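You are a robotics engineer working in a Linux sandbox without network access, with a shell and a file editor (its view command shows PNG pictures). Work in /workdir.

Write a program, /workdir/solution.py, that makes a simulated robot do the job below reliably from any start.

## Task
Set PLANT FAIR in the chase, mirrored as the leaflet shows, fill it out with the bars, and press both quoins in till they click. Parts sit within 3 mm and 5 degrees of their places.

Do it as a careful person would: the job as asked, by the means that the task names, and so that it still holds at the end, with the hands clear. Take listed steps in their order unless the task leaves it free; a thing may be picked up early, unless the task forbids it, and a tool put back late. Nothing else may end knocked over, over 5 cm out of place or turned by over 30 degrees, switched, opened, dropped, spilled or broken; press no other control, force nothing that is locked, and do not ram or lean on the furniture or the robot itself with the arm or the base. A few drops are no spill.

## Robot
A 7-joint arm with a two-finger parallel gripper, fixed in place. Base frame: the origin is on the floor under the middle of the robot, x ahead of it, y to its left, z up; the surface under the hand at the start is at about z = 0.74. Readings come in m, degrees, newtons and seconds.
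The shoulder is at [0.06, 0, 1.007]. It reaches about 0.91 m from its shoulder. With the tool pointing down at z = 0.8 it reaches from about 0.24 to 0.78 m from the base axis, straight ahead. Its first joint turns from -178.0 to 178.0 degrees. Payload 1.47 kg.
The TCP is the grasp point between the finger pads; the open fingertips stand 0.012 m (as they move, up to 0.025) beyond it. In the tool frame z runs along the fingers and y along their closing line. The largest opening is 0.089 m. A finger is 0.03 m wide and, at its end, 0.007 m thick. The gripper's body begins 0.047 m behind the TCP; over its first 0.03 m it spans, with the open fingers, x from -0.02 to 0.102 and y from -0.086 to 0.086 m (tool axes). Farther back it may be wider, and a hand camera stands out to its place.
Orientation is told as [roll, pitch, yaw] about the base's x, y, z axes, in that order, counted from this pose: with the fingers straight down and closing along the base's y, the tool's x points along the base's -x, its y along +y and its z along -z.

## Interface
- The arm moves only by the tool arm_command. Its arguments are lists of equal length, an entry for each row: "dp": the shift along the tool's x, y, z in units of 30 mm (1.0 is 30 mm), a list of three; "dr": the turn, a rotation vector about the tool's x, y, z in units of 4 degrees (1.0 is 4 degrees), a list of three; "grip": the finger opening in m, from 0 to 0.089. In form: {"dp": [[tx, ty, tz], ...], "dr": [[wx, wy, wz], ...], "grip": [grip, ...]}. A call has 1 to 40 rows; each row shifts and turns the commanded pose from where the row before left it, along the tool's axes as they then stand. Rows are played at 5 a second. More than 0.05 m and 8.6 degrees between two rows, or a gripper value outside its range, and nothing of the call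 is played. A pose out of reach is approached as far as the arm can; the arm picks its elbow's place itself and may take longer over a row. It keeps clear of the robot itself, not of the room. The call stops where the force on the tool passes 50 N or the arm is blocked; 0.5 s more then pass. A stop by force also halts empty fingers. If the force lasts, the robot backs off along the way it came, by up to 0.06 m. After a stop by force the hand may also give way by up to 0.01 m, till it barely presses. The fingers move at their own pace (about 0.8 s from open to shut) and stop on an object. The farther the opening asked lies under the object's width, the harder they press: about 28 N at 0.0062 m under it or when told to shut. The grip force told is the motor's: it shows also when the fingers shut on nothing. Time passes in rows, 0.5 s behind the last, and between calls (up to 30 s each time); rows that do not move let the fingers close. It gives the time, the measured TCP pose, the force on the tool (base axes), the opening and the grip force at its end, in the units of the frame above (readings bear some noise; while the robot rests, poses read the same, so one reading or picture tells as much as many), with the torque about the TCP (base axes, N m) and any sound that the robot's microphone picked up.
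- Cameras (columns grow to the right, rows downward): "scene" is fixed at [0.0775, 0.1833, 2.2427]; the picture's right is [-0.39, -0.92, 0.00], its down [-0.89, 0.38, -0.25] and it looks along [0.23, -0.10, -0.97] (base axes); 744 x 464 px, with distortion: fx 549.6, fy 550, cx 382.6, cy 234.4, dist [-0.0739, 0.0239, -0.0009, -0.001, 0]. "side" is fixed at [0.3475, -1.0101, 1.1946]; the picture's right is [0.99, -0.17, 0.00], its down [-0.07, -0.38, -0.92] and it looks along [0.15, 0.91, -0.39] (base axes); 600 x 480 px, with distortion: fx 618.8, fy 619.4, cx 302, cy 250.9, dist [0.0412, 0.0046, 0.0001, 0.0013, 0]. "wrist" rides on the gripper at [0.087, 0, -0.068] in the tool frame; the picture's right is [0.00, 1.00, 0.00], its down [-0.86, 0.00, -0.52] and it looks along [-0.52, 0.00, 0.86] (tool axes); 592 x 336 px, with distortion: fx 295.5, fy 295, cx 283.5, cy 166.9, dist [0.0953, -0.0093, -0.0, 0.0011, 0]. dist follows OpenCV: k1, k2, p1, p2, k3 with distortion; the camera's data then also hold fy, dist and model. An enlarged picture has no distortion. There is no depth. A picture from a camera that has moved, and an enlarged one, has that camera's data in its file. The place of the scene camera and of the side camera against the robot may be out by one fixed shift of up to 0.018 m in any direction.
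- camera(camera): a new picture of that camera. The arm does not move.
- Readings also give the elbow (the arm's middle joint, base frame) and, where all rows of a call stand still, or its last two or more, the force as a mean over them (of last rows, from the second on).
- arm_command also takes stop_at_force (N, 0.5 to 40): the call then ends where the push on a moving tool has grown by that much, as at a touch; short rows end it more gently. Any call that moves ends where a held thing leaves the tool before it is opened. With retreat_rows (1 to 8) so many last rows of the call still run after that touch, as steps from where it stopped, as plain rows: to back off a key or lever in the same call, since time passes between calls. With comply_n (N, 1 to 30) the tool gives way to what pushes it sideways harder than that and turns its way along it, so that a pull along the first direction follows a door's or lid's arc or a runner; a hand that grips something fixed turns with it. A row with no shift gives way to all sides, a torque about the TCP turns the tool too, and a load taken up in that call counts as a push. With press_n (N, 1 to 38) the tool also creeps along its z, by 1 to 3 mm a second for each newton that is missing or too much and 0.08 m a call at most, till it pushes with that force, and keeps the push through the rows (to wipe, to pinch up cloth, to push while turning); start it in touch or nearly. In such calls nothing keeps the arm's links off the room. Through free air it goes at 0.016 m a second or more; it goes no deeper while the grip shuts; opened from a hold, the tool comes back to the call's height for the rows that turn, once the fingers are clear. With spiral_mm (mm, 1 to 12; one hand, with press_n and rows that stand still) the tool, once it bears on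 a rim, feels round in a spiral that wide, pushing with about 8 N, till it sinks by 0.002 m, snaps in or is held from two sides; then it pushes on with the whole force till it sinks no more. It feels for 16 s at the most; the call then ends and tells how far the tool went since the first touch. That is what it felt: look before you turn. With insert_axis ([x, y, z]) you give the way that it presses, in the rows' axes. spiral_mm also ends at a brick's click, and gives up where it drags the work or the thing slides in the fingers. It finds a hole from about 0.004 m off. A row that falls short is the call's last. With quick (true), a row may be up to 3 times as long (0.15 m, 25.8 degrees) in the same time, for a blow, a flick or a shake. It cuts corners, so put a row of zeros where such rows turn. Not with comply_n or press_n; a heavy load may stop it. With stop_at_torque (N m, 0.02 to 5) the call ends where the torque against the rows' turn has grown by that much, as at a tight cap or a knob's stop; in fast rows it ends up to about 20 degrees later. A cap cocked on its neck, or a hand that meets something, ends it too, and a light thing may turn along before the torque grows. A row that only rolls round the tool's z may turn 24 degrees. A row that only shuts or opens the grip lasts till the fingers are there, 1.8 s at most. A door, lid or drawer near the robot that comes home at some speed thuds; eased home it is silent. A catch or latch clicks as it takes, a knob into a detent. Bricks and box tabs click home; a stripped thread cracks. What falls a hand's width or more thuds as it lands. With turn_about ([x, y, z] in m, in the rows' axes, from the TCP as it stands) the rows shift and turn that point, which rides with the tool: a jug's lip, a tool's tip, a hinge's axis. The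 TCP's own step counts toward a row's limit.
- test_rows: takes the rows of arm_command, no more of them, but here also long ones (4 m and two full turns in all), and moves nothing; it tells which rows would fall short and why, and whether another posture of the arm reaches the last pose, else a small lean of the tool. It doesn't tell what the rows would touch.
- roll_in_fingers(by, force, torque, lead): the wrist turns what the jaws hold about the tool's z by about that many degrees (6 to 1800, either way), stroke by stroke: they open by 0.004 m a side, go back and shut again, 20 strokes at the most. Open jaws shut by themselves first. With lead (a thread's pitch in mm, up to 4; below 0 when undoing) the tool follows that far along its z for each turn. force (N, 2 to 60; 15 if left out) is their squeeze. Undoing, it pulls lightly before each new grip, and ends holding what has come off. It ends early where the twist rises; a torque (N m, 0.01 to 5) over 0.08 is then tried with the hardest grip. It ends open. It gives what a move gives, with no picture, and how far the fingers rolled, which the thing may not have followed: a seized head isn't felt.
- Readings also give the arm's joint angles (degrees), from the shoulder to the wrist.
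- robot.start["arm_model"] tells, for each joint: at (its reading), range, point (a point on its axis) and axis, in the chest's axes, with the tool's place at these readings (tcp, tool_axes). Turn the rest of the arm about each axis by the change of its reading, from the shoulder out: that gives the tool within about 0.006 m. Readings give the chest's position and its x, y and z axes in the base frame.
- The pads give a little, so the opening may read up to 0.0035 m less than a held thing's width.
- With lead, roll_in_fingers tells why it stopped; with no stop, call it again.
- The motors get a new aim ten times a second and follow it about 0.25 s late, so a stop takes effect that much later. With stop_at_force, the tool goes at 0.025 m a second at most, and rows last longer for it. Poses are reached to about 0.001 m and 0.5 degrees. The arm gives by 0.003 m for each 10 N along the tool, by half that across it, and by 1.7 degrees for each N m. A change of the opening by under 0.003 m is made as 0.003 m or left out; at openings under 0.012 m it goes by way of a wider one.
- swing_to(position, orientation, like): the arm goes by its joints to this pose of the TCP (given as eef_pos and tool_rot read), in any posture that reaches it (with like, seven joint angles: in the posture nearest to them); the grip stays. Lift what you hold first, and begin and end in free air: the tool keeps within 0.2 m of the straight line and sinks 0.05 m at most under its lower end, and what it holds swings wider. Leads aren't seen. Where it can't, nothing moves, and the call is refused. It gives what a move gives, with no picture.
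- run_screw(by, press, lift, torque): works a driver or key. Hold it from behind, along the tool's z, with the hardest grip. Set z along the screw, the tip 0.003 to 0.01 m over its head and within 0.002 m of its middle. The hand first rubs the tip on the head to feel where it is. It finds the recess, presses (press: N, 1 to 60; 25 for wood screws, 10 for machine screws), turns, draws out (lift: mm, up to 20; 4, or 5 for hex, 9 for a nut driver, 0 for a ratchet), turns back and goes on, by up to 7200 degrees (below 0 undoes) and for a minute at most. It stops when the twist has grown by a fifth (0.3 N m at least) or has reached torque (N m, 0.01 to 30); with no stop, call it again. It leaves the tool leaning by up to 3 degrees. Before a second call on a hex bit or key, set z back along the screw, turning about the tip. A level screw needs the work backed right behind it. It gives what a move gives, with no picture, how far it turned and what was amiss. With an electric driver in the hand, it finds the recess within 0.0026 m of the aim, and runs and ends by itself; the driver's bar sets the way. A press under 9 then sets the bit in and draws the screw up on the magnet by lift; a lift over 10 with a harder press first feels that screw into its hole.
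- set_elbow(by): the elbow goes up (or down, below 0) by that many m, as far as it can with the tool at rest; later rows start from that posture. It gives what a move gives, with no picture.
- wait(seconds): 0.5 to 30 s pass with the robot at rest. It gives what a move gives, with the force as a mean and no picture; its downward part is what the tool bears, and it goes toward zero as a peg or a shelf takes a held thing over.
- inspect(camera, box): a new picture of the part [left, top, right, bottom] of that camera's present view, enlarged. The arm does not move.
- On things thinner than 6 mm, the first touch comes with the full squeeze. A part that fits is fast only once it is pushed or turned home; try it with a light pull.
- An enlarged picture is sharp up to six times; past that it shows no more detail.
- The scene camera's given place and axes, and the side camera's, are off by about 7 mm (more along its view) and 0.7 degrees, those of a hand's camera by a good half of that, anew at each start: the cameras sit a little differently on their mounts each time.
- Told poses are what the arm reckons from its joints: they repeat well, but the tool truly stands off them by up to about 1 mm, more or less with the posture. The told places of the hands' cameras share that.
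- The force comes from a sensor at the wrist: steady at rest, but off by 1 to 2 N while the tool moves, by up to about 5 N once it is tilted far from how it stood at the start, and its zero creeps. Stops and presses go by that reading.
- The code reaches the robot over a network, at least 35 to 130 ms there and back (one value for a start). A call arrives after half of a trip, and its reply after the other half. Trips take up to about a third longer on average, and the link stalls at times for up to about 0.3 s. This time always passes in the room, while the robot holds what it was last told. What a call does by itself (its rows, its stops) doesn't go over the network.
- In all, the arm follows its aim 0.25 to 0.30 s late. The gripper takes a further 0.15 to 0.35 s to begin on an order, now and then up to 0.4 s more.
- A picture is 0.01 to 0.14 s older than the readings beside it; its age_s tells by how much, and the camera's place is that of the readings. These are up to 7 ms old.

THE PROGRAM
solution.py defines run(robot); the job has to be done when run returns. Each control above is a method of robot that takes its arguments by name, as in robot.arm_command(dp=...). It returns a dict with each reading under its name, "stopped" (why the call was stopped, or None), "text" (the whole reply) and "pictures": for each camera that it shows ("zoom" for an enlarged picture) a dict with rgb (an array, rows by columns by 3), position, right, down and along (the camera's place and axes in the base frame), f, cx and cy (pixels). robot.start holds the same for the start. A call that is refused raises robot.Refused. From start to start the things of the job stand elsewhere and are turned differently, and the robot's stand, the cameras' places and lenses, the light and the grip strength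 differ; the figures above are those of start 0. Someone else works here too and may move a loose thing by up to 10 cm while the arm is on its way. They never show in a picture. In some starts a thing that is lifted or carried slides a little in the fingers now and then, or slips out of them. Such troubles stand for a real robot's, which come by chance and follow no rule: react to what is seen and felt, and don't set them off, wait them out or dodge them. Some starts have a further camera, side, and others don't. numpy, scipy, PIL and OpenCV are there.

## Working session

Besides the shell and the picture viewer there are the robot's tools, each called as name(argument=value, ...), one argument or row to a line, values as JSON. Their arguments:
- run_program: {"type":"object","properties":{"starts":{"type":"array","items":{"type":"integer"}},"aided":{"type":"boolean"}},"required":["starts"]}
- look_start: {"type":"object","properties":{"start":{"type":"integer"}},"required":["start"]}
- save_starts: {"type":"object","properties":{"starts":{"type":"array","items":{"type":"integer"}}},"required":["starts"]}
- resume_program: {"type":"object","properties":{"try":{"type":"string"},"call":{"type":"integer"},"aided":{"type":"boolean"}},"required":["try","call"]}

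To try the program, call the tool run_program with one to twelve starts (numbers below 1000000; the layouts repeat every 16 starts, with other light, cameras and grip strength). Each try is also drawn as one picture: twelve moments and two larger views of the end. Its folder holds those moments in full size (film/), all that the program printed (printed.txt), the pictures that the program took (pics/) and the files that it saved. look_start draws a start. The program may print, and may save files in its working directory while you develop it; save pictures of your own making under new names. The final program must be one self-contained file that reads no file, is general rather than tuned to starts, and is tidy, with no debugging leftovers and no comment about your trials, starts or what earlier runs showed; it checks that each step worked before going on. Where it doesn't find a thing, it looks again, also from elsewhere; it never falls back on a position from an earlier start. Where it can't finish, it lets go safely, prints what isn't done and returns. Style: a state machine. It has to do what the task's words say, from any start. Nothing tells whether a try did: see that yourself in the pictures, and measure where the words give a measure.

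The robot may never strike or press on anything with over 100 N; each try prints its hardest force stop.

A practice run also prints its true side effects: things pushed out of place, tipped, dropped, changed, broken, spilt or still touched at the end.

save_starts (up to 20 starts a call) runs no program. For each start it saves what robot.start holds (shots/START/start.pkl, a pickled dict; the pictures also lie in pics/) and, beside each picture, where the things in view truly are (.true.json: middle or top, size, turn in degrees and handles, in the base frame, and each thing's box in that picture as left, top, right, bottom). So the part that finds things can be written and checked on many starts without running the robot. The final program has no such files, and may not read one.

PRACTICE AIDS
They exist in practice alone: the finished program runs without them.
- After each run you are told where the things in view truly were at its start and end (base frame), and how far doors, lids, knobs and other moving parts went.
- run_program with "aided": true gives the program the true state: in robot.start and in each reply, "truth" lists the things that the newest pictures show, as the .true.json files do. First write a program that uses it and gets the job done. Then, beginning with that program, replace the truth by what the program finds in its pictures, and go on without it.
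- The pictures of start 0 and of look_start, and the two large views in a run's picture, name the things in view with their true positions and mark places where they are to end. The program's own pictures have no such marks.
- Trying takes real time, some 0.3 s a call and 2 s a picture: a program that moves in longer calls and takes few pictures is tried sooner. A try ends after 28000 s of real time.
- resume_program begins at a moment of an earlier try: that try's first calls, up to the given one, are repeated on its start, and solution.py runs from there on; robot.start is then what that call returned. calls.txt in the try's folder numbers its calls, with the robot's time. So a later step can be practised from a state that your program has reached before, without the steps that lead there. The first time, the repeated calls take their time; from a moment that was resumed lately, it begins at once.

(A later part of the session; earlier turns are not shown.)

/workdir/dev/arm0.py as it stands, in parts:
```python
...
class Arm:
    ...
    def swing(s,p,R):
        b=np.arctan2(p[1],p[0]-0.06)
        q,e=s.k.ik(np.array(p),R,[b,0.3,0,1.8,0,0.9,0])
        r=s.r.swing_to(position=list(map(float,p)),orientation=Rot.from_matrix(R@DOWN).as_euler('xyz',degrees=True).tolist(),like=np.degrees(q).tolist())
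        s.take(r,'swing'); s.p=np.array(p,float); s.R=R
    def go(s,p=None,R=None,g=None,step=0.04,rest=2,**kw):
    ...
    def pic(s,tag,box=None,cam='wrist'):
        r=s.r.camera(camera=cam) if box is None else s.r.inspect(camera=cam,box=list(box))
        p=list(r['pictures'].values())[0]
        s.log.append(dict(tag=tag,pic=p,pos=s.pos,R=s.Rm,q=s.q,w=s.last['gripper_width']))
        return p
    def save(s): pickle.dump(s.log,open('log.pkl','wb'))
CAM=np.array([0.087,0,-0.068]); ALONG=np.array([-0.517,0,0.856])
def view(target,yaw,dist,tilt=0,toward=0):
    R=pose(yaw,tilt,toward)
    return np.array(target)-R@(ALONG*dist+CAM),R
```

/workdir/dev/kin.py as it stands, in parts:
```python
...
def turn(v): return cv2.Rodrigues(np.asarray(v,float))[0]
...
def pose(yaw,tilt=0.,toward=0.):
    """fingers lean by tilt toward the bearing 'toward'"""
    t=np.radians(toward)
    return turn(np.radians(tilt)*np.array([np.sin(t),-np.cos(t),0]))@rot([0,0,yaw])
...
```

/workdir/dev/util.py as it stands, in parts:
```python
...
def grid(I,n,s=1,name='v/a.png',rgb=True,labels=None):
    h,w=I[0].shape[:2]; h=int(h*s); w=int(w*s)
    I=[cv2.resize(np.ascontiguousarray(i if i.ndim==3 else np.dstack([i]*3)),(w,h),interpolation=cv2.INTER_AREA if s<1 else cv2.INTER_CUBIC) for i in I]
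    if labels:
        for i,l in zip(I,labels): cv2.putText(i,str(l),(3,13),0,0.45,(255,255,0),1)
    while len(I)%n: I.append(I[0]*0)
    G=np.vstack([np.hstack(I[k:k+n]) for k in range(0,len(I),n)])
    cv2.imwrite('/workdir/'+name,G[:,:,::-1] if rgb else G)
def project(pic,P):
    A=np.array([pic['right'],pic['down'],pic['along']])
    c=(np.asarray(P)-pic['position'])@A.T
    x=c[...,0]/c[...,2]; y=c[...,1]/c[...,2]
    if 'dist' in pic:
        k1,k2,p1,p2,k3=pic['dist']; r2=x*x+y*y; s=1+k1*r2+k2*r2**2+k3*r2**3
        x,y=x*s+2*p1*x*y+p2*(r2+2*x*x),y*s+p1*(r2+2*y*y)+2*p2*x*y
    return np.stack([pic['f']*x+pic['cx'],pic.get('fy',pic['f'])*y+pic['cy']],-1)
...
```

View /workdir/v/a.png

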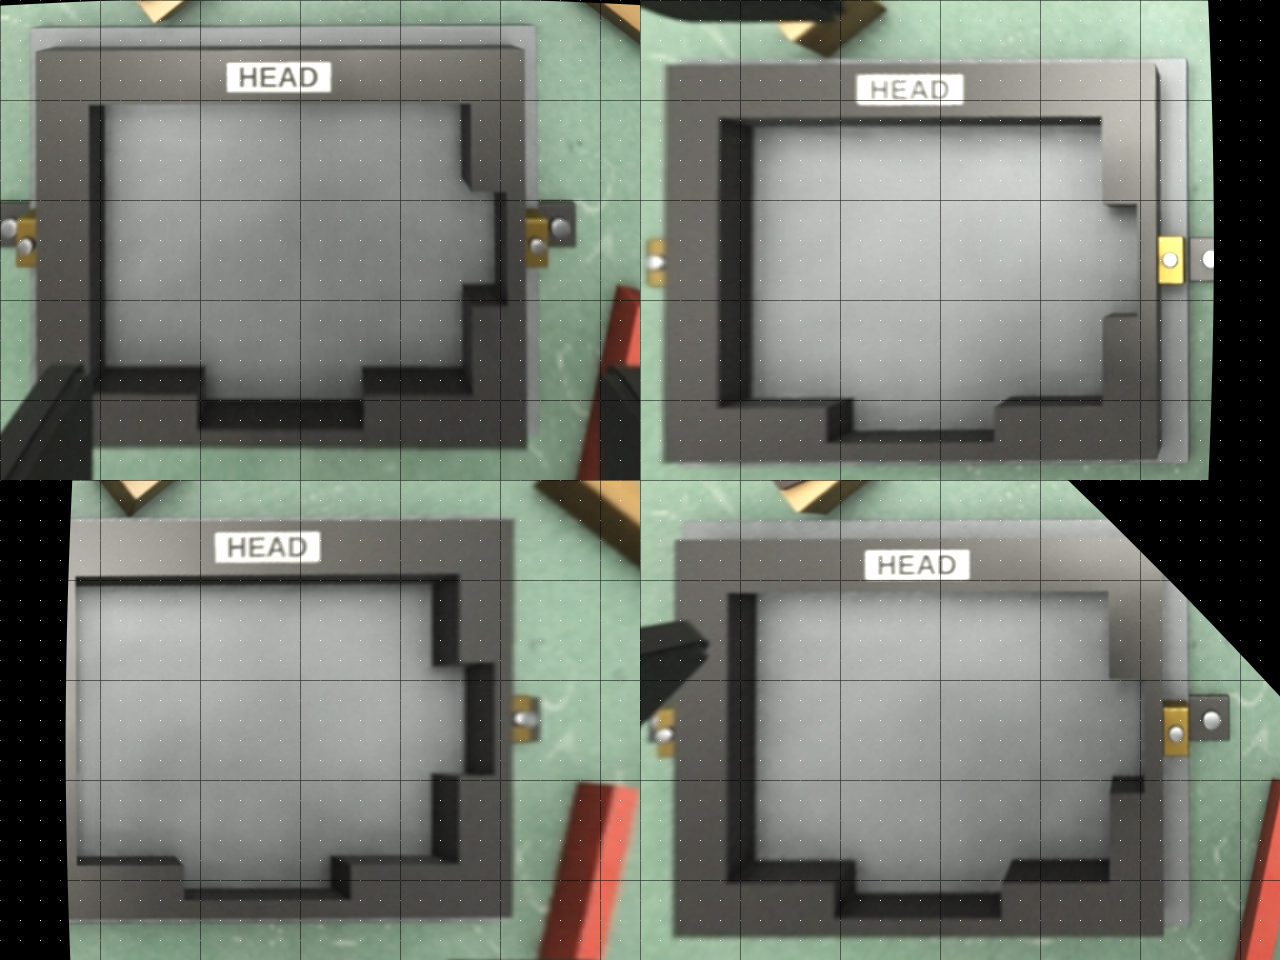

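View /workdir/v/b.png

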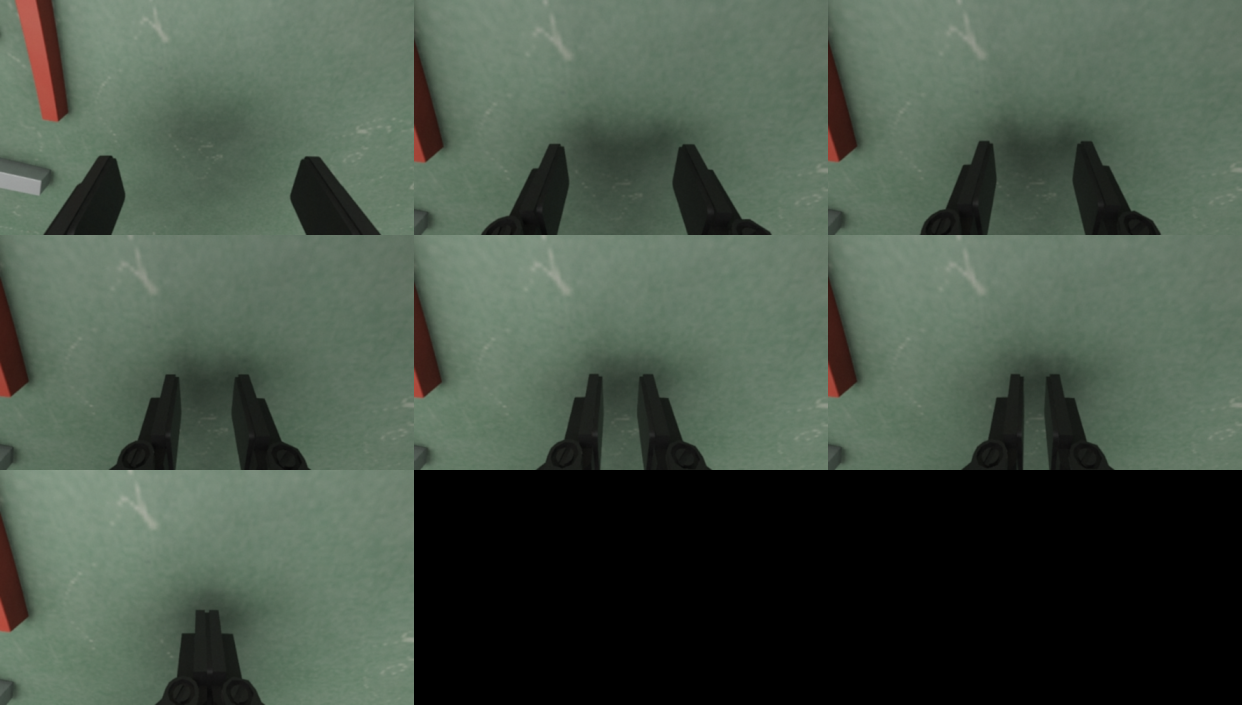

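```bash
cd /workdir; cat > dev/ba1.py <<'EOF'
import sys; sys.path.insert(0,'dev')
from util import *; from kin import *
from scipy.optimize import least_squares
from scipy.ndimage import map_coordinates, gaussian_filter
np.set_printoptions(precision=3,suppress=True,linewidth=200)
L=pickle.load(open('runs/004_start1/log.pkl','rb'))
def fix(pic,h):
    A=np.array([pic['right'],pic['down'],pic['along']]); p=dict(pic)
    p['position']=pic['position']+A.T@h[:3]*1e-3
    B=turn(np.radians(h[3:6])).T@A
    p['right'],p['down'],p['along']=B
    return p
names='cx cy yaw zt zb hx hy oxh oxf oyl oyr fa fb fd ra rb rd la lb lc ld'.split()
g0=dict(cx=603,cy=-16,yaw=0,zt=764,zb=747,hx=70.5,hy=93,oxh=98,oxf=98,oyl=121,oyr=121,fa=40,fb=-40,fd=17,ra=28,rb=-27,rd=17,la=91,lb=77,lc=25,ld=-25)
def segs(g):
    hx,hy=g['hx'],g['hy']
    c=[(hx,hy),(hx,-hy),(g['ra'],-hy),(g['ra'],-hy-g['rd']),(g['rb'],-hy-g['rd']),(g['rb'],-hy),(-hx,-hy),(-hx,g['fb']),(-hx-g['fd'],g['fb']),(-hx-g['fd'],g['fa']),(-hx,g['fa']),(-hx,hy)]
    o=[(g['oxh'],g['oyl']),(g['oxh'],-g['oyr']),(-g['oxf'],-g['oyr']),(-g['oxf'],g['oyl'])]
    l=[(g['la'],g['lc']),(g['la'],g['ld']),(g['lb'],g['ld']),(g['lb'],g['lc'])]
    S=[]
    for P,z in ((c,g['zt']),(c,g['zb']),(o,g['zt']),(l,g['zt'])):
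        S+=[[(*P[i],z),(*P[(i+1)%len(P)],z)] for i in range(len(P))]
    S=np.array(S,float)@turn([0,0,np.radians(g['yaw'])]).T+[g['cx'],g['cy'],0]
    return S*1e-3
man={5:[(0,89,105),(6,472,393),(1,471,104)],11:[(0,79,119),(11,79,406),(1,462,118),(6,463,404)],17:[(1,460,96),(6,459,382)],23:[(0,88,113),(11,88,401),(6,470,400),(1,469,111)]}
def r0(x):
    g=dict(g0); g.update(cx=x[6],cy=x[7],yaw=x[8],zt=x[9],hx=x[10],hy=x[11]); S=segs(g); r=[]
    for i,m in man.items():
        for k,u,v in m:
            uv=project(L[i]['pic'],[0.73-v*5e-4,0.125-u*5e-4,0.76]); r+=list(project(fix(L[i]['pic'],x[:6]),S[k,0])-uv)
    return np.r_[r,x[:3]/8,x[3:6]/0.8,(x[9]-764)/3]
x=least_squares(r0,np.r_[np.zeros(6),603,-16,0,764,70,93]).x; print(x)
g0.update(cx=x[6],cy=x[7],yaw=x[8],zt=x[9],zb=x[9]-17,hx=x[10],hy=x[11])
X=np.r_[x[:6],[g0[n] for n in names]]
ids=list(range(5,29))
G={i:gaussian_filter(L[i]['pic']['rgb'].astype(float).mean(2),1.0) for i in ids}
for it,rad in enumerate((2.5,1.5,1.0,0.7,0.7)):
    obs=[]; S=segs(dict(zip(names,X[6:])))
    for i in ids:
        p=fix(L[i]['pic'],X[:6]); C=p['position']
        for k,(a,b) in enumerate(S):
            d=b-a; ln=np.linalg.norm(d); nin=np.array([d[1],-d[0],0])/ln
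            if 12<=k<24 and (C-a)@nin<0.03: continue
            if k<12 and abs((C-a)@nin)<0.03 and (C-a)@nin>0: continue
            for t in np.linspace(0.004/ln,1-0.004/ln,max(2,int(ln/0.005))):
                P=a+t*d; uv=project(p,P); e=project(p,P+d/ln*1e-3)-uv; n=np.array([e[1],-e[0]])/np.linalg.norm(e)
                R=max(2,rad*1e-3*p['f']/np.linalg.norm(P-C))
                if not (R+3<uv[0]<G[i].shape[1]-R-3 and R+3<uv[1]<G[i].shape[0]-R-3): continue
                s=np.arange(-R-.5,R+.6,0.25); v=map_coordinates(G[i],(uv+s[:,None]*n)[:,::-1].T,order=3,prefilter=False); gr=np.abs(np.gradient(v))*4
                j=gr.argmax()
                if j<2 or j>len(s)-3 or gr[j]<2: continue
                o=s[j]+0.25*0.5*(gr[j-1]-gr[j+1])/(gr[j-1]-2*gr[j]+gr[j+1]-1e-9)
                obs.append((i,k,t,*(uv+o*n),*n,np.linalg.norm(P-C)/p['f']*1e3))
    obs=np.array(obs)
    def res(X):
        S=segs(dict(zip(names,X[6:]))); r=np.zeros(len(obs))
        for i in ids:
            m=obs[:,0]==i; o=obs[m]; k=o[:,1].astype(int)
            P=S[k,0]+(S[k,1]-S[k,0])*o[:,2:3]
            r[m]=((project(fix(L[i]['pic'],X[:6]),P)-o[:,3:5])*o[:,5:7]).sum(1)*o[:,7]
        return np.r_[r,X[:3]/30,X[3:6]/3]
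    f=least_squares(res,X,loss='cauchy',f_scale=0.2); X=f.x
    print(len(obs),np.median(np.abs(f.fun)),X[:6],{n:round(float(v),2) for n,v in zip(names,X[6:])})
r=f.fun[:len(obs)]
for i in ids: print(i,round(np.median(np.abs(r[obs[:,0]==i])),2),end='; ')
pickle.dump(X,open('dev/X1.pkl','wb'))
EOF
python3 dev/ba1.py
```

```text
[ -3.66    3.587  -0.191   0.165  -0.358  -0.112 604.82   -9.89    0.155 763.725  71.068  94.705]
4090 0.0969998177315525 [ -3.733 -18.572 -24.871   0.254  -0.566  -0.066] {'cx': 604.75, 'cy': -3.57, 'yaw': 0.08, 'zt': 721.75, 'zb': 701.81, 'hx': 88.97, 'hy': 117.46, 'oxh': 122.06, 'oxf': 121.98, 'oyl': 150.37, 'oyr': 150.51, 'fa': 51.3, 'fb': -51.2, 'fd': 21.57, 'ra': 34.89, 'rb': -34.72, 'rd': 21.58, 'la': 114.75, 'lb': 96.52, 'lc': 32.11, 'ld': -31.85}
5277 0.10701941816836769 [ -3.402 -16.523 -32.408   0.27   -0.638   0.042] {'cx': 604.82, 'cy': -3.14, 'yaw': -0.05, 'zt': 725.64, 'zb': 705.4, 'hx': 90.17, 'hy': 119.03, 'oxh': 123.71, 'oxf': 123.62, 'oyl': 152.42, 'oyr': 152.53, 'fa': 51.97, 'fb': -51.91, 'fd': 21.85, 'ra': 35.3, 'rb': -35.2, 'rd': 21.87, 'la': 116.29, 'lb': 97.81, 'lc': 32.53, 'ld': -32.27}
5364 0.10676066328712559 [ -2.996 -17.529 -34.984   0.275  -0.718   0.174] {'cx': 604.91, 'cy': -2.72, 'yaw': -0.2, 'zt': 723.72, 'zb': 703.2, 'hx': 91.36, 'hy': 120.61, 'oxh': 125.34, 'oxf': 125.26, 'oyl': 154.45, 'oyr': 154.54, 'fa': 52.65, 'fb': -52.6, 'fd': 22.14, 'ra': 35.77, 'rb': -35.68, 'rd': 22.16, 'la': 117.83, 'lb': 99.1, 'lc': 32.96, 'ld': -32.7}
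5494 0.1061316336075426 [ -3.154 -15.574 -32.383   0.274  -0.679   0.12 ] {'cx': 604.88, 'cy': -3.3, 'yaw': -0.13, 'zt': 727.43, 'zb': 707.28, 'hx': 89.73, 'hy': 118.45, 'oxh': 123.1, 'oxf': 123.02, 'oyl': 151.67, 'oyr': 151.77, 'fa': 51.72, 'fb': -51.65, 'fd': 21.74, 'ra': 35.13, 'rb': -35.04, 'rd': 21.76, 'la': 115.72, 'lb': 97.33, 'lc': 32.37, 'ld': -32.11}
5341 0.10606944036365892 [ -3.281 -17.142 -34.463   0.273  -0.666   0.09 ] {'cx': 604.86, 'cy': -2.84, 'yaw': -0.1, 'zt': 724.45, 'zb': 704.02, 'hx': 91.03, 'hy': 120.18, 'oxh': 124.9, 'oxf': 124.81, 'oyl': 153.89, 'oyr': 153.99, 'fa': 52.47, 'fb': -52.4, 'fd': 22.06, 'ra': 35.64, 'rb': -35.55, 'rd': 22.08, 'la': 117.41, 'lb': 98.74, 'lc': 32.84, 'ld': -32.58}
5 0.22; 6 0.05; 7 0.06; 8 0.1; 9 0.11; 10 0.1; 11 0.31; 12 0.07; 13 0.09; 14 0.06; 15 0.1; 16 0.11; 17 0.26; 18 0.05; 19 0.03; 20 0.1; 21 0.08; 22 0.09; 23 0.36; 24 0.07; 25 0.1; 26 0.06; 27 0.06; 28 0.04; 
```

```bash
cd /workdir; cat >> dev/util.py <<'EOF'
import json
def truth(i):
    T={}
    for c in ['scene','wrist','side']:
        j=json.load(open(f'/workdir/shots/{i}/pics/000_{c}.true.json'))
        for k,v in j.items():
            if isinstance(v,list):
                for e in v: T[(e['name'],tuple(e['centre']))]=e
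    return list(T.values())
EOF
python3 -c "
import sys; sys.path.insert(0,'dev')
from util import *
out=[];gaps=[]
for i in range(16):
    T=truth(i)
    for e in T:
        x,y,_=e['centre']; r=np.hypot(x-0.06,y); b=np.degrees(np.arctan2(y,x-0.06))
        isb=e['size'][0]>0.1
        rel=(e['yaw']+(0 if isb else 90)-b+90)%180-90
        if r>(0.72 if isb else 0.80): out.append((isb,round(r,3),i,e['name'],round(rel),x,y))
    def poly(e):
        c,s=np.cos(np.radians(e['yaw'])),np.sin(np.radians(e['yaw'])); a,b=e['size'][0]/2,e['size'][1]/2
        t=np.linspace(-1,1,30); P=np.r_[np.c_[t*a,t*0+b],np.c_[t*a,t*0-b],np.c_[t*0+a,t*b],np.c_[t*0-a,t*b]]
        return P@np.array([[c,s],[-s,c]])+e['centre'][:2]
    P=[poly(e) for e in T]
    g=[min(np.linalg.norm(P[a][:,None]-P[b][None],axis=2).min() for b in range(len(P)) if b!=a) for a in range(len(P))]
    gaps.append(np.round(np.sort(g)[[0,2,4]]*1000))
for o in sorted(out): print(*o)
print(np.array(gaps).T)
"
```

```text
False 0.801 12 wood type n block 88 0.71 0.468
False 0.806 5 wood type l block -19 0.838 0.212
False 0.806 13 wood type f block 41 0.798 0.323
False 0.809 1 flower ornament 85 0.783 0.363
False 0.81 4 wood type p block -74 0.696 0.502
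False 0.812 11 wood type f block -13 0.737 0.449
False 0.82 7 wood type a block -45 0.778 0.396
False 0.822 9 wood type n block -50 0.842 0.254
False 0.833 3 wood type t block 46 0.717 0.512
False 0.84 0 wood type p block -38 0.734 0.501
False 0.845 0 wood type a block 72 0.813 0.383
False 0.845 15 wood type t block -42 0.798 0.412
False 0.846 10 wood type a block 29 0.843 0.32
False 0.847 9 wood type f block -30 0.744 0.499
False 0.851 5 flower ornament 25 0.826 0.37
False 0.853 5 wood type n block 45 0.857 0.303
False 0.854 14 flower ornament -55 0.65 0.617
False 0.855 12 flower ornament 35 0.719 0.544
False 0.869 12 wood type a block 20 0.838 0.388
True 0.722 4 red reglet -19 0.61 -0.467
True 0.722 7 long metal bar 29 0.66 -0.401
True 0.723 1 short metal bar -49 0.552 -0.53
True 0.731 11 long metal bar 85 0.569 -0.525
True 0.751 0 red reglet 6 0.62 -0.501
True 0.763 9 long metal bar 48 0.694 -0.424
True 0.768 1 long wooden bar -65 0.742 -0.353
True 0.775 7 red reglet 33 0.625 -0.531
True 0.792 2 long metal bar 22 0.6 -0.58
True 0.8 8 long metal bar -53 0.665 -0.523
True 0.813 14 short wooden bar -34 0.852 -0.185
True 0.819 10 short metal bar -19 0.75 -0.442
True 0.822 6 long metal bar 50 0.757 -0.436
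True 0.836 13 short metal bar 5 0.781 -0.423
True 0.84 2 short metal bar 11 0.771 -0.447
True 0.843 15 red reglet 83 0.83 -0.344
True 0.85 11 short metal bar -51 0.774 -0.462
[[23. 20. 21. 25. 23. 18. 27. 35. 31. 30. 19. 25. 22. 28. 21. 26.]
 [46. 33. 34. 25. 24. 23. 34. 39. 38. 39. 26. 39. 29. 31. 33. 50.]
 [46. 50. 46. 33. 26. 29. 39. 39. 46. 40. 28. 40. 37. 38. 37. 51.]]
```

```bash
cd /workdir
cat dev/kin.py dev/arm0.py > solution.py; cat >> solution.py <<'EOF'
def boxat(a,c,half):
    p=a.pos+a.Rm@CAM; z=a.Rm@ALONG; r=a.Rm[:,1]; d=np.cross(z,r); v=np.array(c)-p
    u,w=283.5+295.5*(v@r)/(v@z),167+295*(v@d)/(v@z); h=295*half/(v@z)
    return [int(max(0,u-h*1.762)),int(max(0,w-h)),int(min(592,u+h*1.762)),int(min(336,w+h))]
def run(robot):
    T=robot.start['truth']
    a=Arm(robot)
    a.swing([0.45,0.0,1.0],pose(180))
    c=np.array([0.605,-0.01,0.764])
    for yaw,d,t,to,off in ((180,0.24,0,0,(0,0,0)),(180,0.36,0,0,(0,0,0)),(180,0.28,30,0,(-0.02,0,0)),(180,0.28,15,0,(0,0.1,0)),(180,0.28,15,0,(0,-0.1,0)),(135,0.28,20,-45,(0,0,0)),(90,0.3,0,0,(0,0,0)),(90,0.25,0,0,(-0.1,0,0)),(180,0.28,20,90,(0,0,0)),(225,0.28,25,45,(0,0,0)),(270,0.3,0,0,(0,0,0)),(270,0.25,0,0,(-0.1,0,0))):
        p,R=view(c+off,yaw,d,t,to)
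        a.go(p,R,rest=4)
        a.pic('chase'); a.pic('chase',boxat(a,c,0.09))
    a.go([0.55,-0.2,0.95],pose(180))
    for c in ([0.59,-0.255,0.75],[0.70,-0.325,0.75]):
        for yaw,t,to in ((120,20,-30),(160,0,0),(160,45,-20),(220,25,0)):
            p,R=view(c,yaw,0.2,t,to)
            a.go(p,R,rest=4)
            a.pic('quoin',boxat(a,c,0.04))
    a.go([0.5,0.,0.95],pose(180))
    for e in T+[dict(name='wood type e',centre=[0.68,0.185,0.752],size=[0.03])]:
        if e['size'][0]>0.1: continue
        c=np.array(e['centre']); c[2]=0.763
        b=np.degrees(np.arctan2(c[1],c[0]-0.06))
        if np.hypot(c[0]-0.06,c[1])<0.45: t=15
        else: t=31
        for t in (t,t-22 if np.hypot(c[0]-0.06,c[1])<0.66 else t+15):
            p,R=view(c,180+b,0.21,t,b)
            a.go(p,R,rest=4)
            a.pic(e['name'],boxat(a,c,0.036))
    a.go([0.55,0,0.9],pose(180),g=0.0)
    a.go(rest=4)
    for b in ([234,170,333,226],[234,220,333,276]): a.pic('finger',b)
    for x,y,z in ((0.45,-0.3,0.74),(0.6,-0.01,0.748),(0.69,-0.08,0.764),(0.6,0.2,0.76)):
        a.go([x,y,0.83]); a.go([x,y,z+0.032])
        a.go([x,y,z+0.02],step=0.0006,rest=0,stop_at_force=3)
        a.go(a.p-[0,0,0.0005],rest=4); a.go(a.p-[0,0,0.001],rest=4); a.go(a.p-[0,0,0.001],rest=4)
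        a.go([x,y,0.83])
    a.go([0.5,0,0.85])
    for d in ([0.01,0,0],[0.001,0,0],[0.001,0,0],[-0.001,0,0],[-0.001,0,0],[0,0.0005,0],[0,0.0005,0],[0,-0.0005,0],[0,-0.0005,0],[0,0,-0.02],[0,0,0.02],[0,0.02,0],[0,-0.02,0]):
        a.go(a.p+d,rest=2); a.go(rest=1)
    a.save()
EOF
```

```text
(no output)
```

run_program(
  starts=[1],
  aided=true,
)

```text
start 1: the program ran to its end; ended at 213 s after 162 calls; force stops 0; side effects: none; picture: runs/006_start1/film.png
truly, at the start (base frame, m): long metal bar middle [0.382, -0.039, 0.749], turned 67.0 degrees; short metal bar middle [0.552, -0.53, 0.749], turned 84.0 degrees; red reglet middle [0.501, -0.178, 0.749], turned -12.0 degrees; short wooden bar middle [0.701, -0.213, 0.749], turned -128.0 degrees; long wooden bar middle [0.742, -0.353, 0.749], turned -92.0 degrees; wood type t block middle [0.347, 0.147, 0.752], turned 77.0 degrees; wood type n block middle [0.441, 0.303, 0.752], turned -77.0 degrees; wood type a block middle [0.74, 0.046, 0.752], turned 39.0 degrees; wood type l block middle [0.531, 0.34, 0.752], turned -109.0 degrees; wood type p block middle [0.435, 0.411, 0.752], turned -8.0 degrees; flower ornament middle [0.783, 0.363, 0.752], turned -158.0 degrees; wood type r block middle [0.376, 0.332, 0.752], turned -150.0 degrees; wood type i block middle [0.52, 0.204, 0.752], turned -80.0 degrees; wood type a block middle [0.568, 0.503, 0.752], turned -136.0 degrees; wood type f block middle [0.597, 0.22, 0.752], turned 134.0 degrees; flower ornament middle [0.438, 0.121, 0.752], turned -67.0 degrees
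truly, at the end (base frame, m): long metal bar middle [0.382, -0.039, 0.749], turned 67.0 degrees; short metal bar middle [0.552, -0.53, 0.749], turned 84.0 degrees; red reglet middle [0.501, -0.178, 0.749], turned -12.0 degrees; short wooden bar middle [0.701, -0.213, 0.749], turned -128.0 degrees; long wooden bar middle [0.742, -0.353, 0.749], turned -92.0 degrees; wood type t block middle [0.347, 0.147, 0.752], turned 77.0 degrees; wood type n block middle [0.441, 0.303, 0.752], turned -77.0 degrees; wood type a block middle [0.74, 0.046, 0.752], turned 39.0 degrees; wood type l block middle [0.531, 0.34, 0.752], turned -109.0 degrees; wood type p block middle [0.435, 0.411, 0.752], turned -8.0 degrees; flower ornament middle [0.783, 0.363, 0.752], turned -158.0 degrees; wood type r block middle [0.376, 0.332, 0.752], turned -150.0 degrees; wood type i block middle [0.52, 0.204, 0.752], turned -80.0 degrees; wood type a block middle [0.568, 0.503, 0.752], turned -136.0 degrees; wood type f block middle [0.597, 0.22, 0.752], turned 134.0 degrees; flower ornament middle [0.438, 0.121, 0.752], turned -67.0 degrees
8.5e-01] 201.2 [0.5097, 0.0003, 0.8504] [0.1, 0.0, 179.9] F [0.0, 0.2, -0.1] M [-0.04, 0.0, 0.02] w 0.0 20.7 q [-16.4, 6.2, 16.6, 130.8, -2.7, 43.3, 2.2] None [('mean force', [0.06, 0.12, -0.13])]
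go [5.1e-01 5.0e-04 8.5e-01] 202.2 [0.5097, 0.0003, 0.8504] [0.1, 0.0, 179.9] F [0.0, 0.2, -0.1] M [-0.03, 0.0, 0.02] w 0.0 19.9 q [-16.4, 6.2, 16.6, 130.8, -2.7, 43.3, 2.2] None [('mean force', [0.06, 0.12, -0.14])]
go [0.51 0.   0.85] 203.3 [0.5095, -0.0005, 0.8503] [0.1, 0.0, 179.9] F [0.2, 0.2, 0.1] M [-0.03, 0.03, 0.02] w 0.0 19.8 q [-16.5, 6.1, 16.6, 130.8, -2.7, 43.3, 2.1] None [('mean force', [0.21, 0.24, 0.04])]
go [0.51 0.   0.85] 204.3 [0.5095, -0.0004, 0.8502] [0.1, 0.0, 179.9] F [0.3, 0.3, 0.1] M [-0.05, 0.05, 0.02] w 0.0 20.0 q [-16.5, 6.1, 16.6, 130.8, -2.7, 43.3, 2.1] None [('mean force', [0.24, 0.22, 0.03])]
go [0.51 0.   0.83] 205.5 [0.5095, -0.0004, 0.8297] [0.1, 0.0, 179.9] F [0.3, 0.0, -0.2] M [-0.01, 0.03, 0.01] w 0.0 20.1 q [-16.2, 8.6, 16.2, 131.7, -3.9, 40.0, 3.0] None [('mean force', [0.43, 0.15, -0.42])]
go [0.51 0.   0.83] 206.5 [0.5096, -0.0005, 0.83] [0.1, 0.0, 179.9] F [0.2, 0.0, -0.1] M [-0.01, 0.02, 0.01] w 0.0 20.5 q [-16.2, 8.6, 16.2, 131.7, -3.9, 40.0, 3.0] None [('mean force', [0.16, 0.06, -0.16])]
go [0.51 0.   0.85] 207.7 [0.5091, -0.0006, 0.8504] [0.1, 0.0, 179.9] F [0.1, 0.4, 0.2] M [-0.07, 0.02, 0.01] w 0.0 20.4 q [-16.3, 6.0, 16.4, 130.9, -2.6, 43.3, 2.1] None [('mean force', [0.1, 0.61, 0.49])]
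go [0.51 0.   0.85] 208.7 [0.5091, -0.0006, 0.8503] [0.1, 0.0, 179.9] F [0.2, 0.4, 0.3] M [-0.08, 0.02, 0.01] w 0.0 20.4 q [-16.3, 6.1, 16.4, 130.9, -2.7, 43.3, 2.1] None [('mean force', [0.19, 0.44, 0.25])]
go [0.51 0.02 0.85] 209.8 [0.5099, 0.0191, 0.8502] [0.1, 0.0, 179.9] F [0.2, -0.3, 0.1] M [0.04, 0.02, 0.01] w 0.0 20.2 q [-14.8, 6.3, 17.4, 130.6, -2.9, 43.4, 4.7] None [('mean force', [0.22, 0.03, 0.07])]
go [0.51 0.02 0.85] 210.8 [0.5099, 0.0191, 0.8502] [0.1, 0.0, 179.9] F [0.3, -0.2, 0.0] M [0.03, 0.03, 0.01] w 0.0 20.4 q [-14.8, 6.3, 17.4, 130.6, -2.9, 43.4, 4.7] None [('mean force', [0.2, -0.26, 0.02])]
go [0.51 0.   0.85] 212.0 [0.5095, -0.0005, 0.8502] [0.1, 0.0, 179.9] F [-0.3, 0.1, 0.2] M [-0.02, -0.04, 0.02] w 0.0 20.5 q [-16.2, 6.1, 16.2, 130.8, -2.6, 43.3, 2.0] None [('mean force', [-0.17, -0.01, 0.13])]
go [0.51 0.   0.85] 213.0 [0.5096, -0.0004, 0.8502] [0.1, 0.0, 179.9] F [-0.2, 0.2, 0.3] M [-0.03, -0.03, 0.02] w 0.0 20.8 q [-16.1, 6.1, 16.2, 130.8, -2.6, 43.3, 2.1] None [('mean force', [-0.15, 0.15, 0.27])]
```

```bash
cd /workdir; tail -58 runs/006_start1/printed.txt | sed -e 's/ M \[[^]]*\]//; s/ q \[[^]]*\]//; s/w 0.0 [0-9.]*//; s/None//; s/mean force//' | cut -c1-135 | awk 'NR<=30 || NR%2==1' | head -44; python3 -c "
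import sys; sys.path.insert(0,'dev')
from util import *
L=pickle.load(open('runs/006_start1/log.pkl','rb'))
print([(i,l['tag'][-7:]) for i,l in enumerate(L) if i>22])
grid([l['pic']['rgb'][:,120:472] for l in L[32:56]],6,0.72)
grid([l['pic']['rgb'] for l in L[24:32]+L[56:]],4,0.64,name='v/b.png')
"
```

```text
go [0.6837 0.1861 0.8768] 124.6 [0.6852, 0.1866, 0.8766] [0.2, 9.0, -163.5] F [-0.1, 0.4, -0.2] w 0.0889 0.0  [('', [-0.05, 0.29, -0.1]
go [0.55 0.   0.9 ] 126.8 [0.5512, 0.0007, 0.9001] [0.1, 0.0, 179.8] F [0.2, 0.2, -0.3]   [('', [-0.12, 0.08, -0.29])]
go [0.55 0.   0.9 ] 128.4 [0.5514, 0.0009, 0.9001] [0.1, 0.0, 179.9] F [0.2, 0.2, -0.2]   [('', [0.18, 0.33, -0.18])]
go [ 0.45 -0.3   0.83] 131.3 [0.4503, -0.2991, 0.8304] [0.1, 0.0, 179.9] F [0.0, 0.4, 0.2]   [('', [0.01, -0.15, 0.14])]
go [ 0.45  -0.3    0.772] 132.7 [0.4511, -0.299, 0.7729] [0.1, 0.0, 179.9] F [0.0, 0.1, 0.2]   [('', [0.15, 0.03, -0.35])]
go [ 0.45 -0.3   0.76] 136.5 [0.4506, -0.2988, 0.7643] [0.1, 0.0, 179.9] F [0.5, 0.4, 0.5]  stopped in row 17: the force on the tool ch
go [ 0.4506 -0.2988  0.7638] 138.1 [0.4506, -0.2988, 0.7643] [0.1, 0.0, 179.9] F [0.4, 0.5, 0.1]   [('', [0.38, 0.46, 0.23])]
go [ 0.4506 -0.2988  0.7628] 139.7 [0.4507, -0.2989, 0.7643] [0.1, 0.0, 179.9] F [-0.2, 0.9, 2.7]   [('', [-0.11, 0.9, 2.54])]
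go [ 0.4506 -0.2988  0.7618] 141.3 [0.4507, -0.2989, 0.7643] [0.1, 0.0, 179.9] F [-1.0, 1.7, 4.8]   [('', [-1.07, 1.62, 4.82])]
go [ 0.45 -0.3   0.83] 142.7 [0.4504, -0.2999, 0.8297] [0.1, 0.0, 179.9] F [0.1, 0.2, 0.0]   [('', [-0.07, 0.24, 0.4])]
go [ 0.6  -0.01  0.83] 145.5 [0.5997, -0.0097, 0.8297] [0.1, 0.0, 179.9] F [0.3, 0.2, 0.1]   [('', [0.44, 0.39, 0.31])]
go [ 0.6  -0.01  0.78] 146.9 [0.6004, -0.0102, 0.7802] [0.1, 0.0, 179.9] F [0.3, 0.1, 0.2]   [('', [0.44, 0.2, -0.13])]
go [ 0.6   -0.01   0.768] 150.7 [0.6001, -0.0102, 0.7724] [0.1, 0.0, 179.9] F [0.2, 0.2, 0.8]  stopped in row 16: the force on the tool
go [ 0.6001 -0.0102  0.7719] 152.2 [0.6002, -0.0102, 0.7724] [0.1, 0.0, 179.9] F [0.3, 0.4, 0.4]   [('', [0.2, 0.3, 0.46])]
go [ 0.6001 -0.0102  0.7709] 153.8 [0.6003, -0.0102, 0.7724] [0.1, 0.0, 179.9] F [-0.3, 0.3, 2.8]   [('', [-0.39, 0.27, 2.76])]
go [ 0.6001 -0.0102  0.7699] 155.4 [0.6003, -0.0102, 0.7724] [0.1, 0.0, 179.9] F [-1.5, 0.3, 4.9]   [('', [-1.49, 0.29, 4.87])]
go [ 0.6  -0.01  0.83] 156.8 [0.5999, -0.0099, 0.8298] [0.1, 0.0, 179.9] F [0.0, 0.2, 0.3]   [('', [-0.32, 0.24, 0.44])]
go [ 0.69 -0.08  0.83] 158.4 [0.6899, -0.0803, 0.8301] [0.1, 0.0, 179.9] F [0.1, 0.3, 0.1]   [('', [0.39, -0.06, 0.08])]
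go [ 0.69  -0.08   0.796] 159.6 [0.6901, -0.0804, 0.796] [0.1, 0.0, 179.9] F [-0.1, 0.3, 0.2]   [('', [0.29, 0.12, -0.32])]
go [ 0.69  -0.08   0.784] 163.7 [0.6899, -0.0801, 0.7885] [0.1, 0.0, 179.9] F [0.6, 0.5, 0.8]  stopped in row 18: the force on the tool
go [ 0.6899 -0.0801  0.788 ] 165.3 [0.69, -0.0801, 0.7885] [0.1, 0.0, 179.9] F [0.5, 0.5, 0.5]   [('', [0.38, 0.48, 0.45])]
go [ 0.6899 -0.0801  0.787 ] 166.9 [0.6901, -0.0801, 0.7885] [0.1, 0.0, 179.9] F [0.4, 0.5, 2.8]   [('', [0.1, 0.49, 2.47])]
go [ 0.6899 -0.0801  0.786 ] 168.4 [0.6901, -0.0801, 0.7885] [0.1, 0.0, 179.9] F [-0.8, 0.5, 4.5]   [('', [-0.81, 0.54, 4.4])]
go [ 0.69 -0.08  0.83] 169.8 [0.6897, -0.0804, 0.83] [0.1, 0.0, 179.9] F [0.2, 0.1, 0.0]   [('', [0.06, 0.11, 0.24])]
go [0.6  0.2  0.83] 172.4 [0.5999, 0.2007, 0.8299] [0.1, 0.0, 179.9] F [0.1, 0.1, -0.2]   [('', [-0.07, 0.47, -0.02])]
go [0.6   0.2   0.792] 173.6 [0.6002, 0.2004, 0.7915] [0.1, 0.0, 179.9] F [0.0, 0.5, 0.0]   [('', [0.26, 0.54, -0.57])]
go [0.6  0.2  0.78] 176.5 [0.6002, 0.2007, 0.7877] [0.1, 0.0, 179.9] F [0.1, 0.2, 0.5]  stopped in row 12: the force on the tool change
go [0.6002 0.2007 0.7872] 178.0 [0.6002, 0.2007, 0.7877] [0.1, 0.0, 179.9] F [0.1, 0.2, 0.2]   [('', [0.09, 0.26, 0.29])]
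go [0.6002 0.2007 0.7862] 179.6 [0.6004, 0.2007, 0.7876] [0.1, 0.0, 179.9] F [0.4, 0.4, 2.4]   [('', [0.14, 0.25, 2.14])]
go [0.6002 0.2007 0.7852] 181.2 [0.6004, 0.2008, 0.7876] [0.1, 0.0, 179.9] F [-0.7, -0.1, 4.3]   [('', [-0.72, -0.15, 4.34])]
go [0.6  0.2  0.83] 182.6 [0.6, 0.1995, 0.8294] [0.1, 0.0, 179.9] F [0.2, 0.2, -0.2]   [('', [-0.07, 0.24, 0.0])]
go [0.51 0.   0.85] 186.0 [0.5097, -0.0006, 0.8501] [0.1, 0.0, 179.9] F [-0.1, 0.3, -0.1]   [('', [0.07, 0.27, -0.25])]
go [0.511 0.    0.85 ] 188.1 [0.5108, -0.0008, 0.8503] [0.1, 0.0, 179.9] F [-0.2, 0.2, 0.0]   [('', [-0.15, 0.19, 0.0])]
go [0.512 0.    0.85 ] 190.3 [0.5118, -0.0008, 0.8502] [0.1, 0.0, 179.9] F [0.1, 0.3, 0.0]   [('', [0.14, 0.27, -0.01])]
go [0.511 0.    0.85 ] 192.5 [0.5107, -0.0008, 0.8502] [0.1, 0.0, 179.9] F [0.2, 0.3, 0.3]   [('', [0.12, 0.28, 0.25])]
go [0.51 0.   0.85] 194.7 [0.5096, -0.0007, 0.8502] [0.1, 0.0, 179.9] F [0.0, 0.3, 0.1]   [('', [0.08, 0.3, 0.16])]
go [5.1e-01 5.0e-04 8.5e-01] 196.8 [0.5097, 0.0004, 0.8504] [0.1, 0.0, 179.9] F [0.0, 0.1, -0.1]   [('', [0.06, 0.18, -0.09])]
go [0.51  0.001 0.85 ] 199.0 [0.5097, 0.0004, 0.8504] [0.1, 0.0, 179.9] F [0.1, 0.2, -0.1]   [('', [0.05, 0.14, -0.13])]
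go [5.1e-01 5.0e-04 8.5e-01] 201.2 [0.5097, 0.0003, 0.8504] [0.1, 0.0, 179.9] F [0.0, 0.2, -0.1]   [('', [0.06, 0.12, -0.13])]
go [0.51 0.   0.85] 203.3 [0.5095, -0.0005, 0.8503] [0.1, 0.0, 179.9] F [0.2, 0.2, 0.1]   [('', [0.21, 0.24, 0.04])]
go [0.51 0.   0.83] 205.5 [0.5095, -0.0004, 0.8297] [0.1, 0.0, 179.9] F [0.3, 0.0, -0.2]   [('', [0.43, 0.15, -0.42])]
go [0.51 0.   0.85] 207.7 [0.5091, -0.0006, 0.8504] [0.1, 0.0, 179.9] F [0.1, 0.4, 0.2]   [('', [0.1, 0.61, 0.49])]
go [0.51 0.02 0.85] 209.8 [0.5099, 0.0191, 0.8502] [0.1, 0.0, 179.9] F [0.2, -0.3, 0.1]   [('', [0.22, 0.03, 0.07])]
go [0.51 0.   0.85] 212.0 [0.5095, -0.0005, 0.8502] [0.1, 0.0, 179.9] F [-0.3, 0.1, 0.2]   [('', [-0.17, -0.01, 0.13])]
[(23, 'chase'), (24, 'quoin'), (25, 'quoin'), (26, 'quoin'), (27, 'quoin'), (28, 'quoin'), (29, 'quoin'), (30, 'quoin'), (31, 'quoin'), (32, 't block'), (33, 't block'), (34, 'n block'), (35, 'n block'), (36, 'a block'), (37, 'a block'), (38, 'l block'), (39, 'l block'), (40, 'p block'), (41, 'p block'), (42, 'rnament'), (43, 'rnament'), (44, 'r block'), (45, 'r block'), (46, 'i block'), (47, 'i block'), (48, 'a block'), (49, 'a block'), (50, 'f block'), (51, 'f block'), (52, 'rnament'), (53, 'rnament'), (54, ' type e'), (55, ' type e'), (56, 'finger'), (57, 'finger')]
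```

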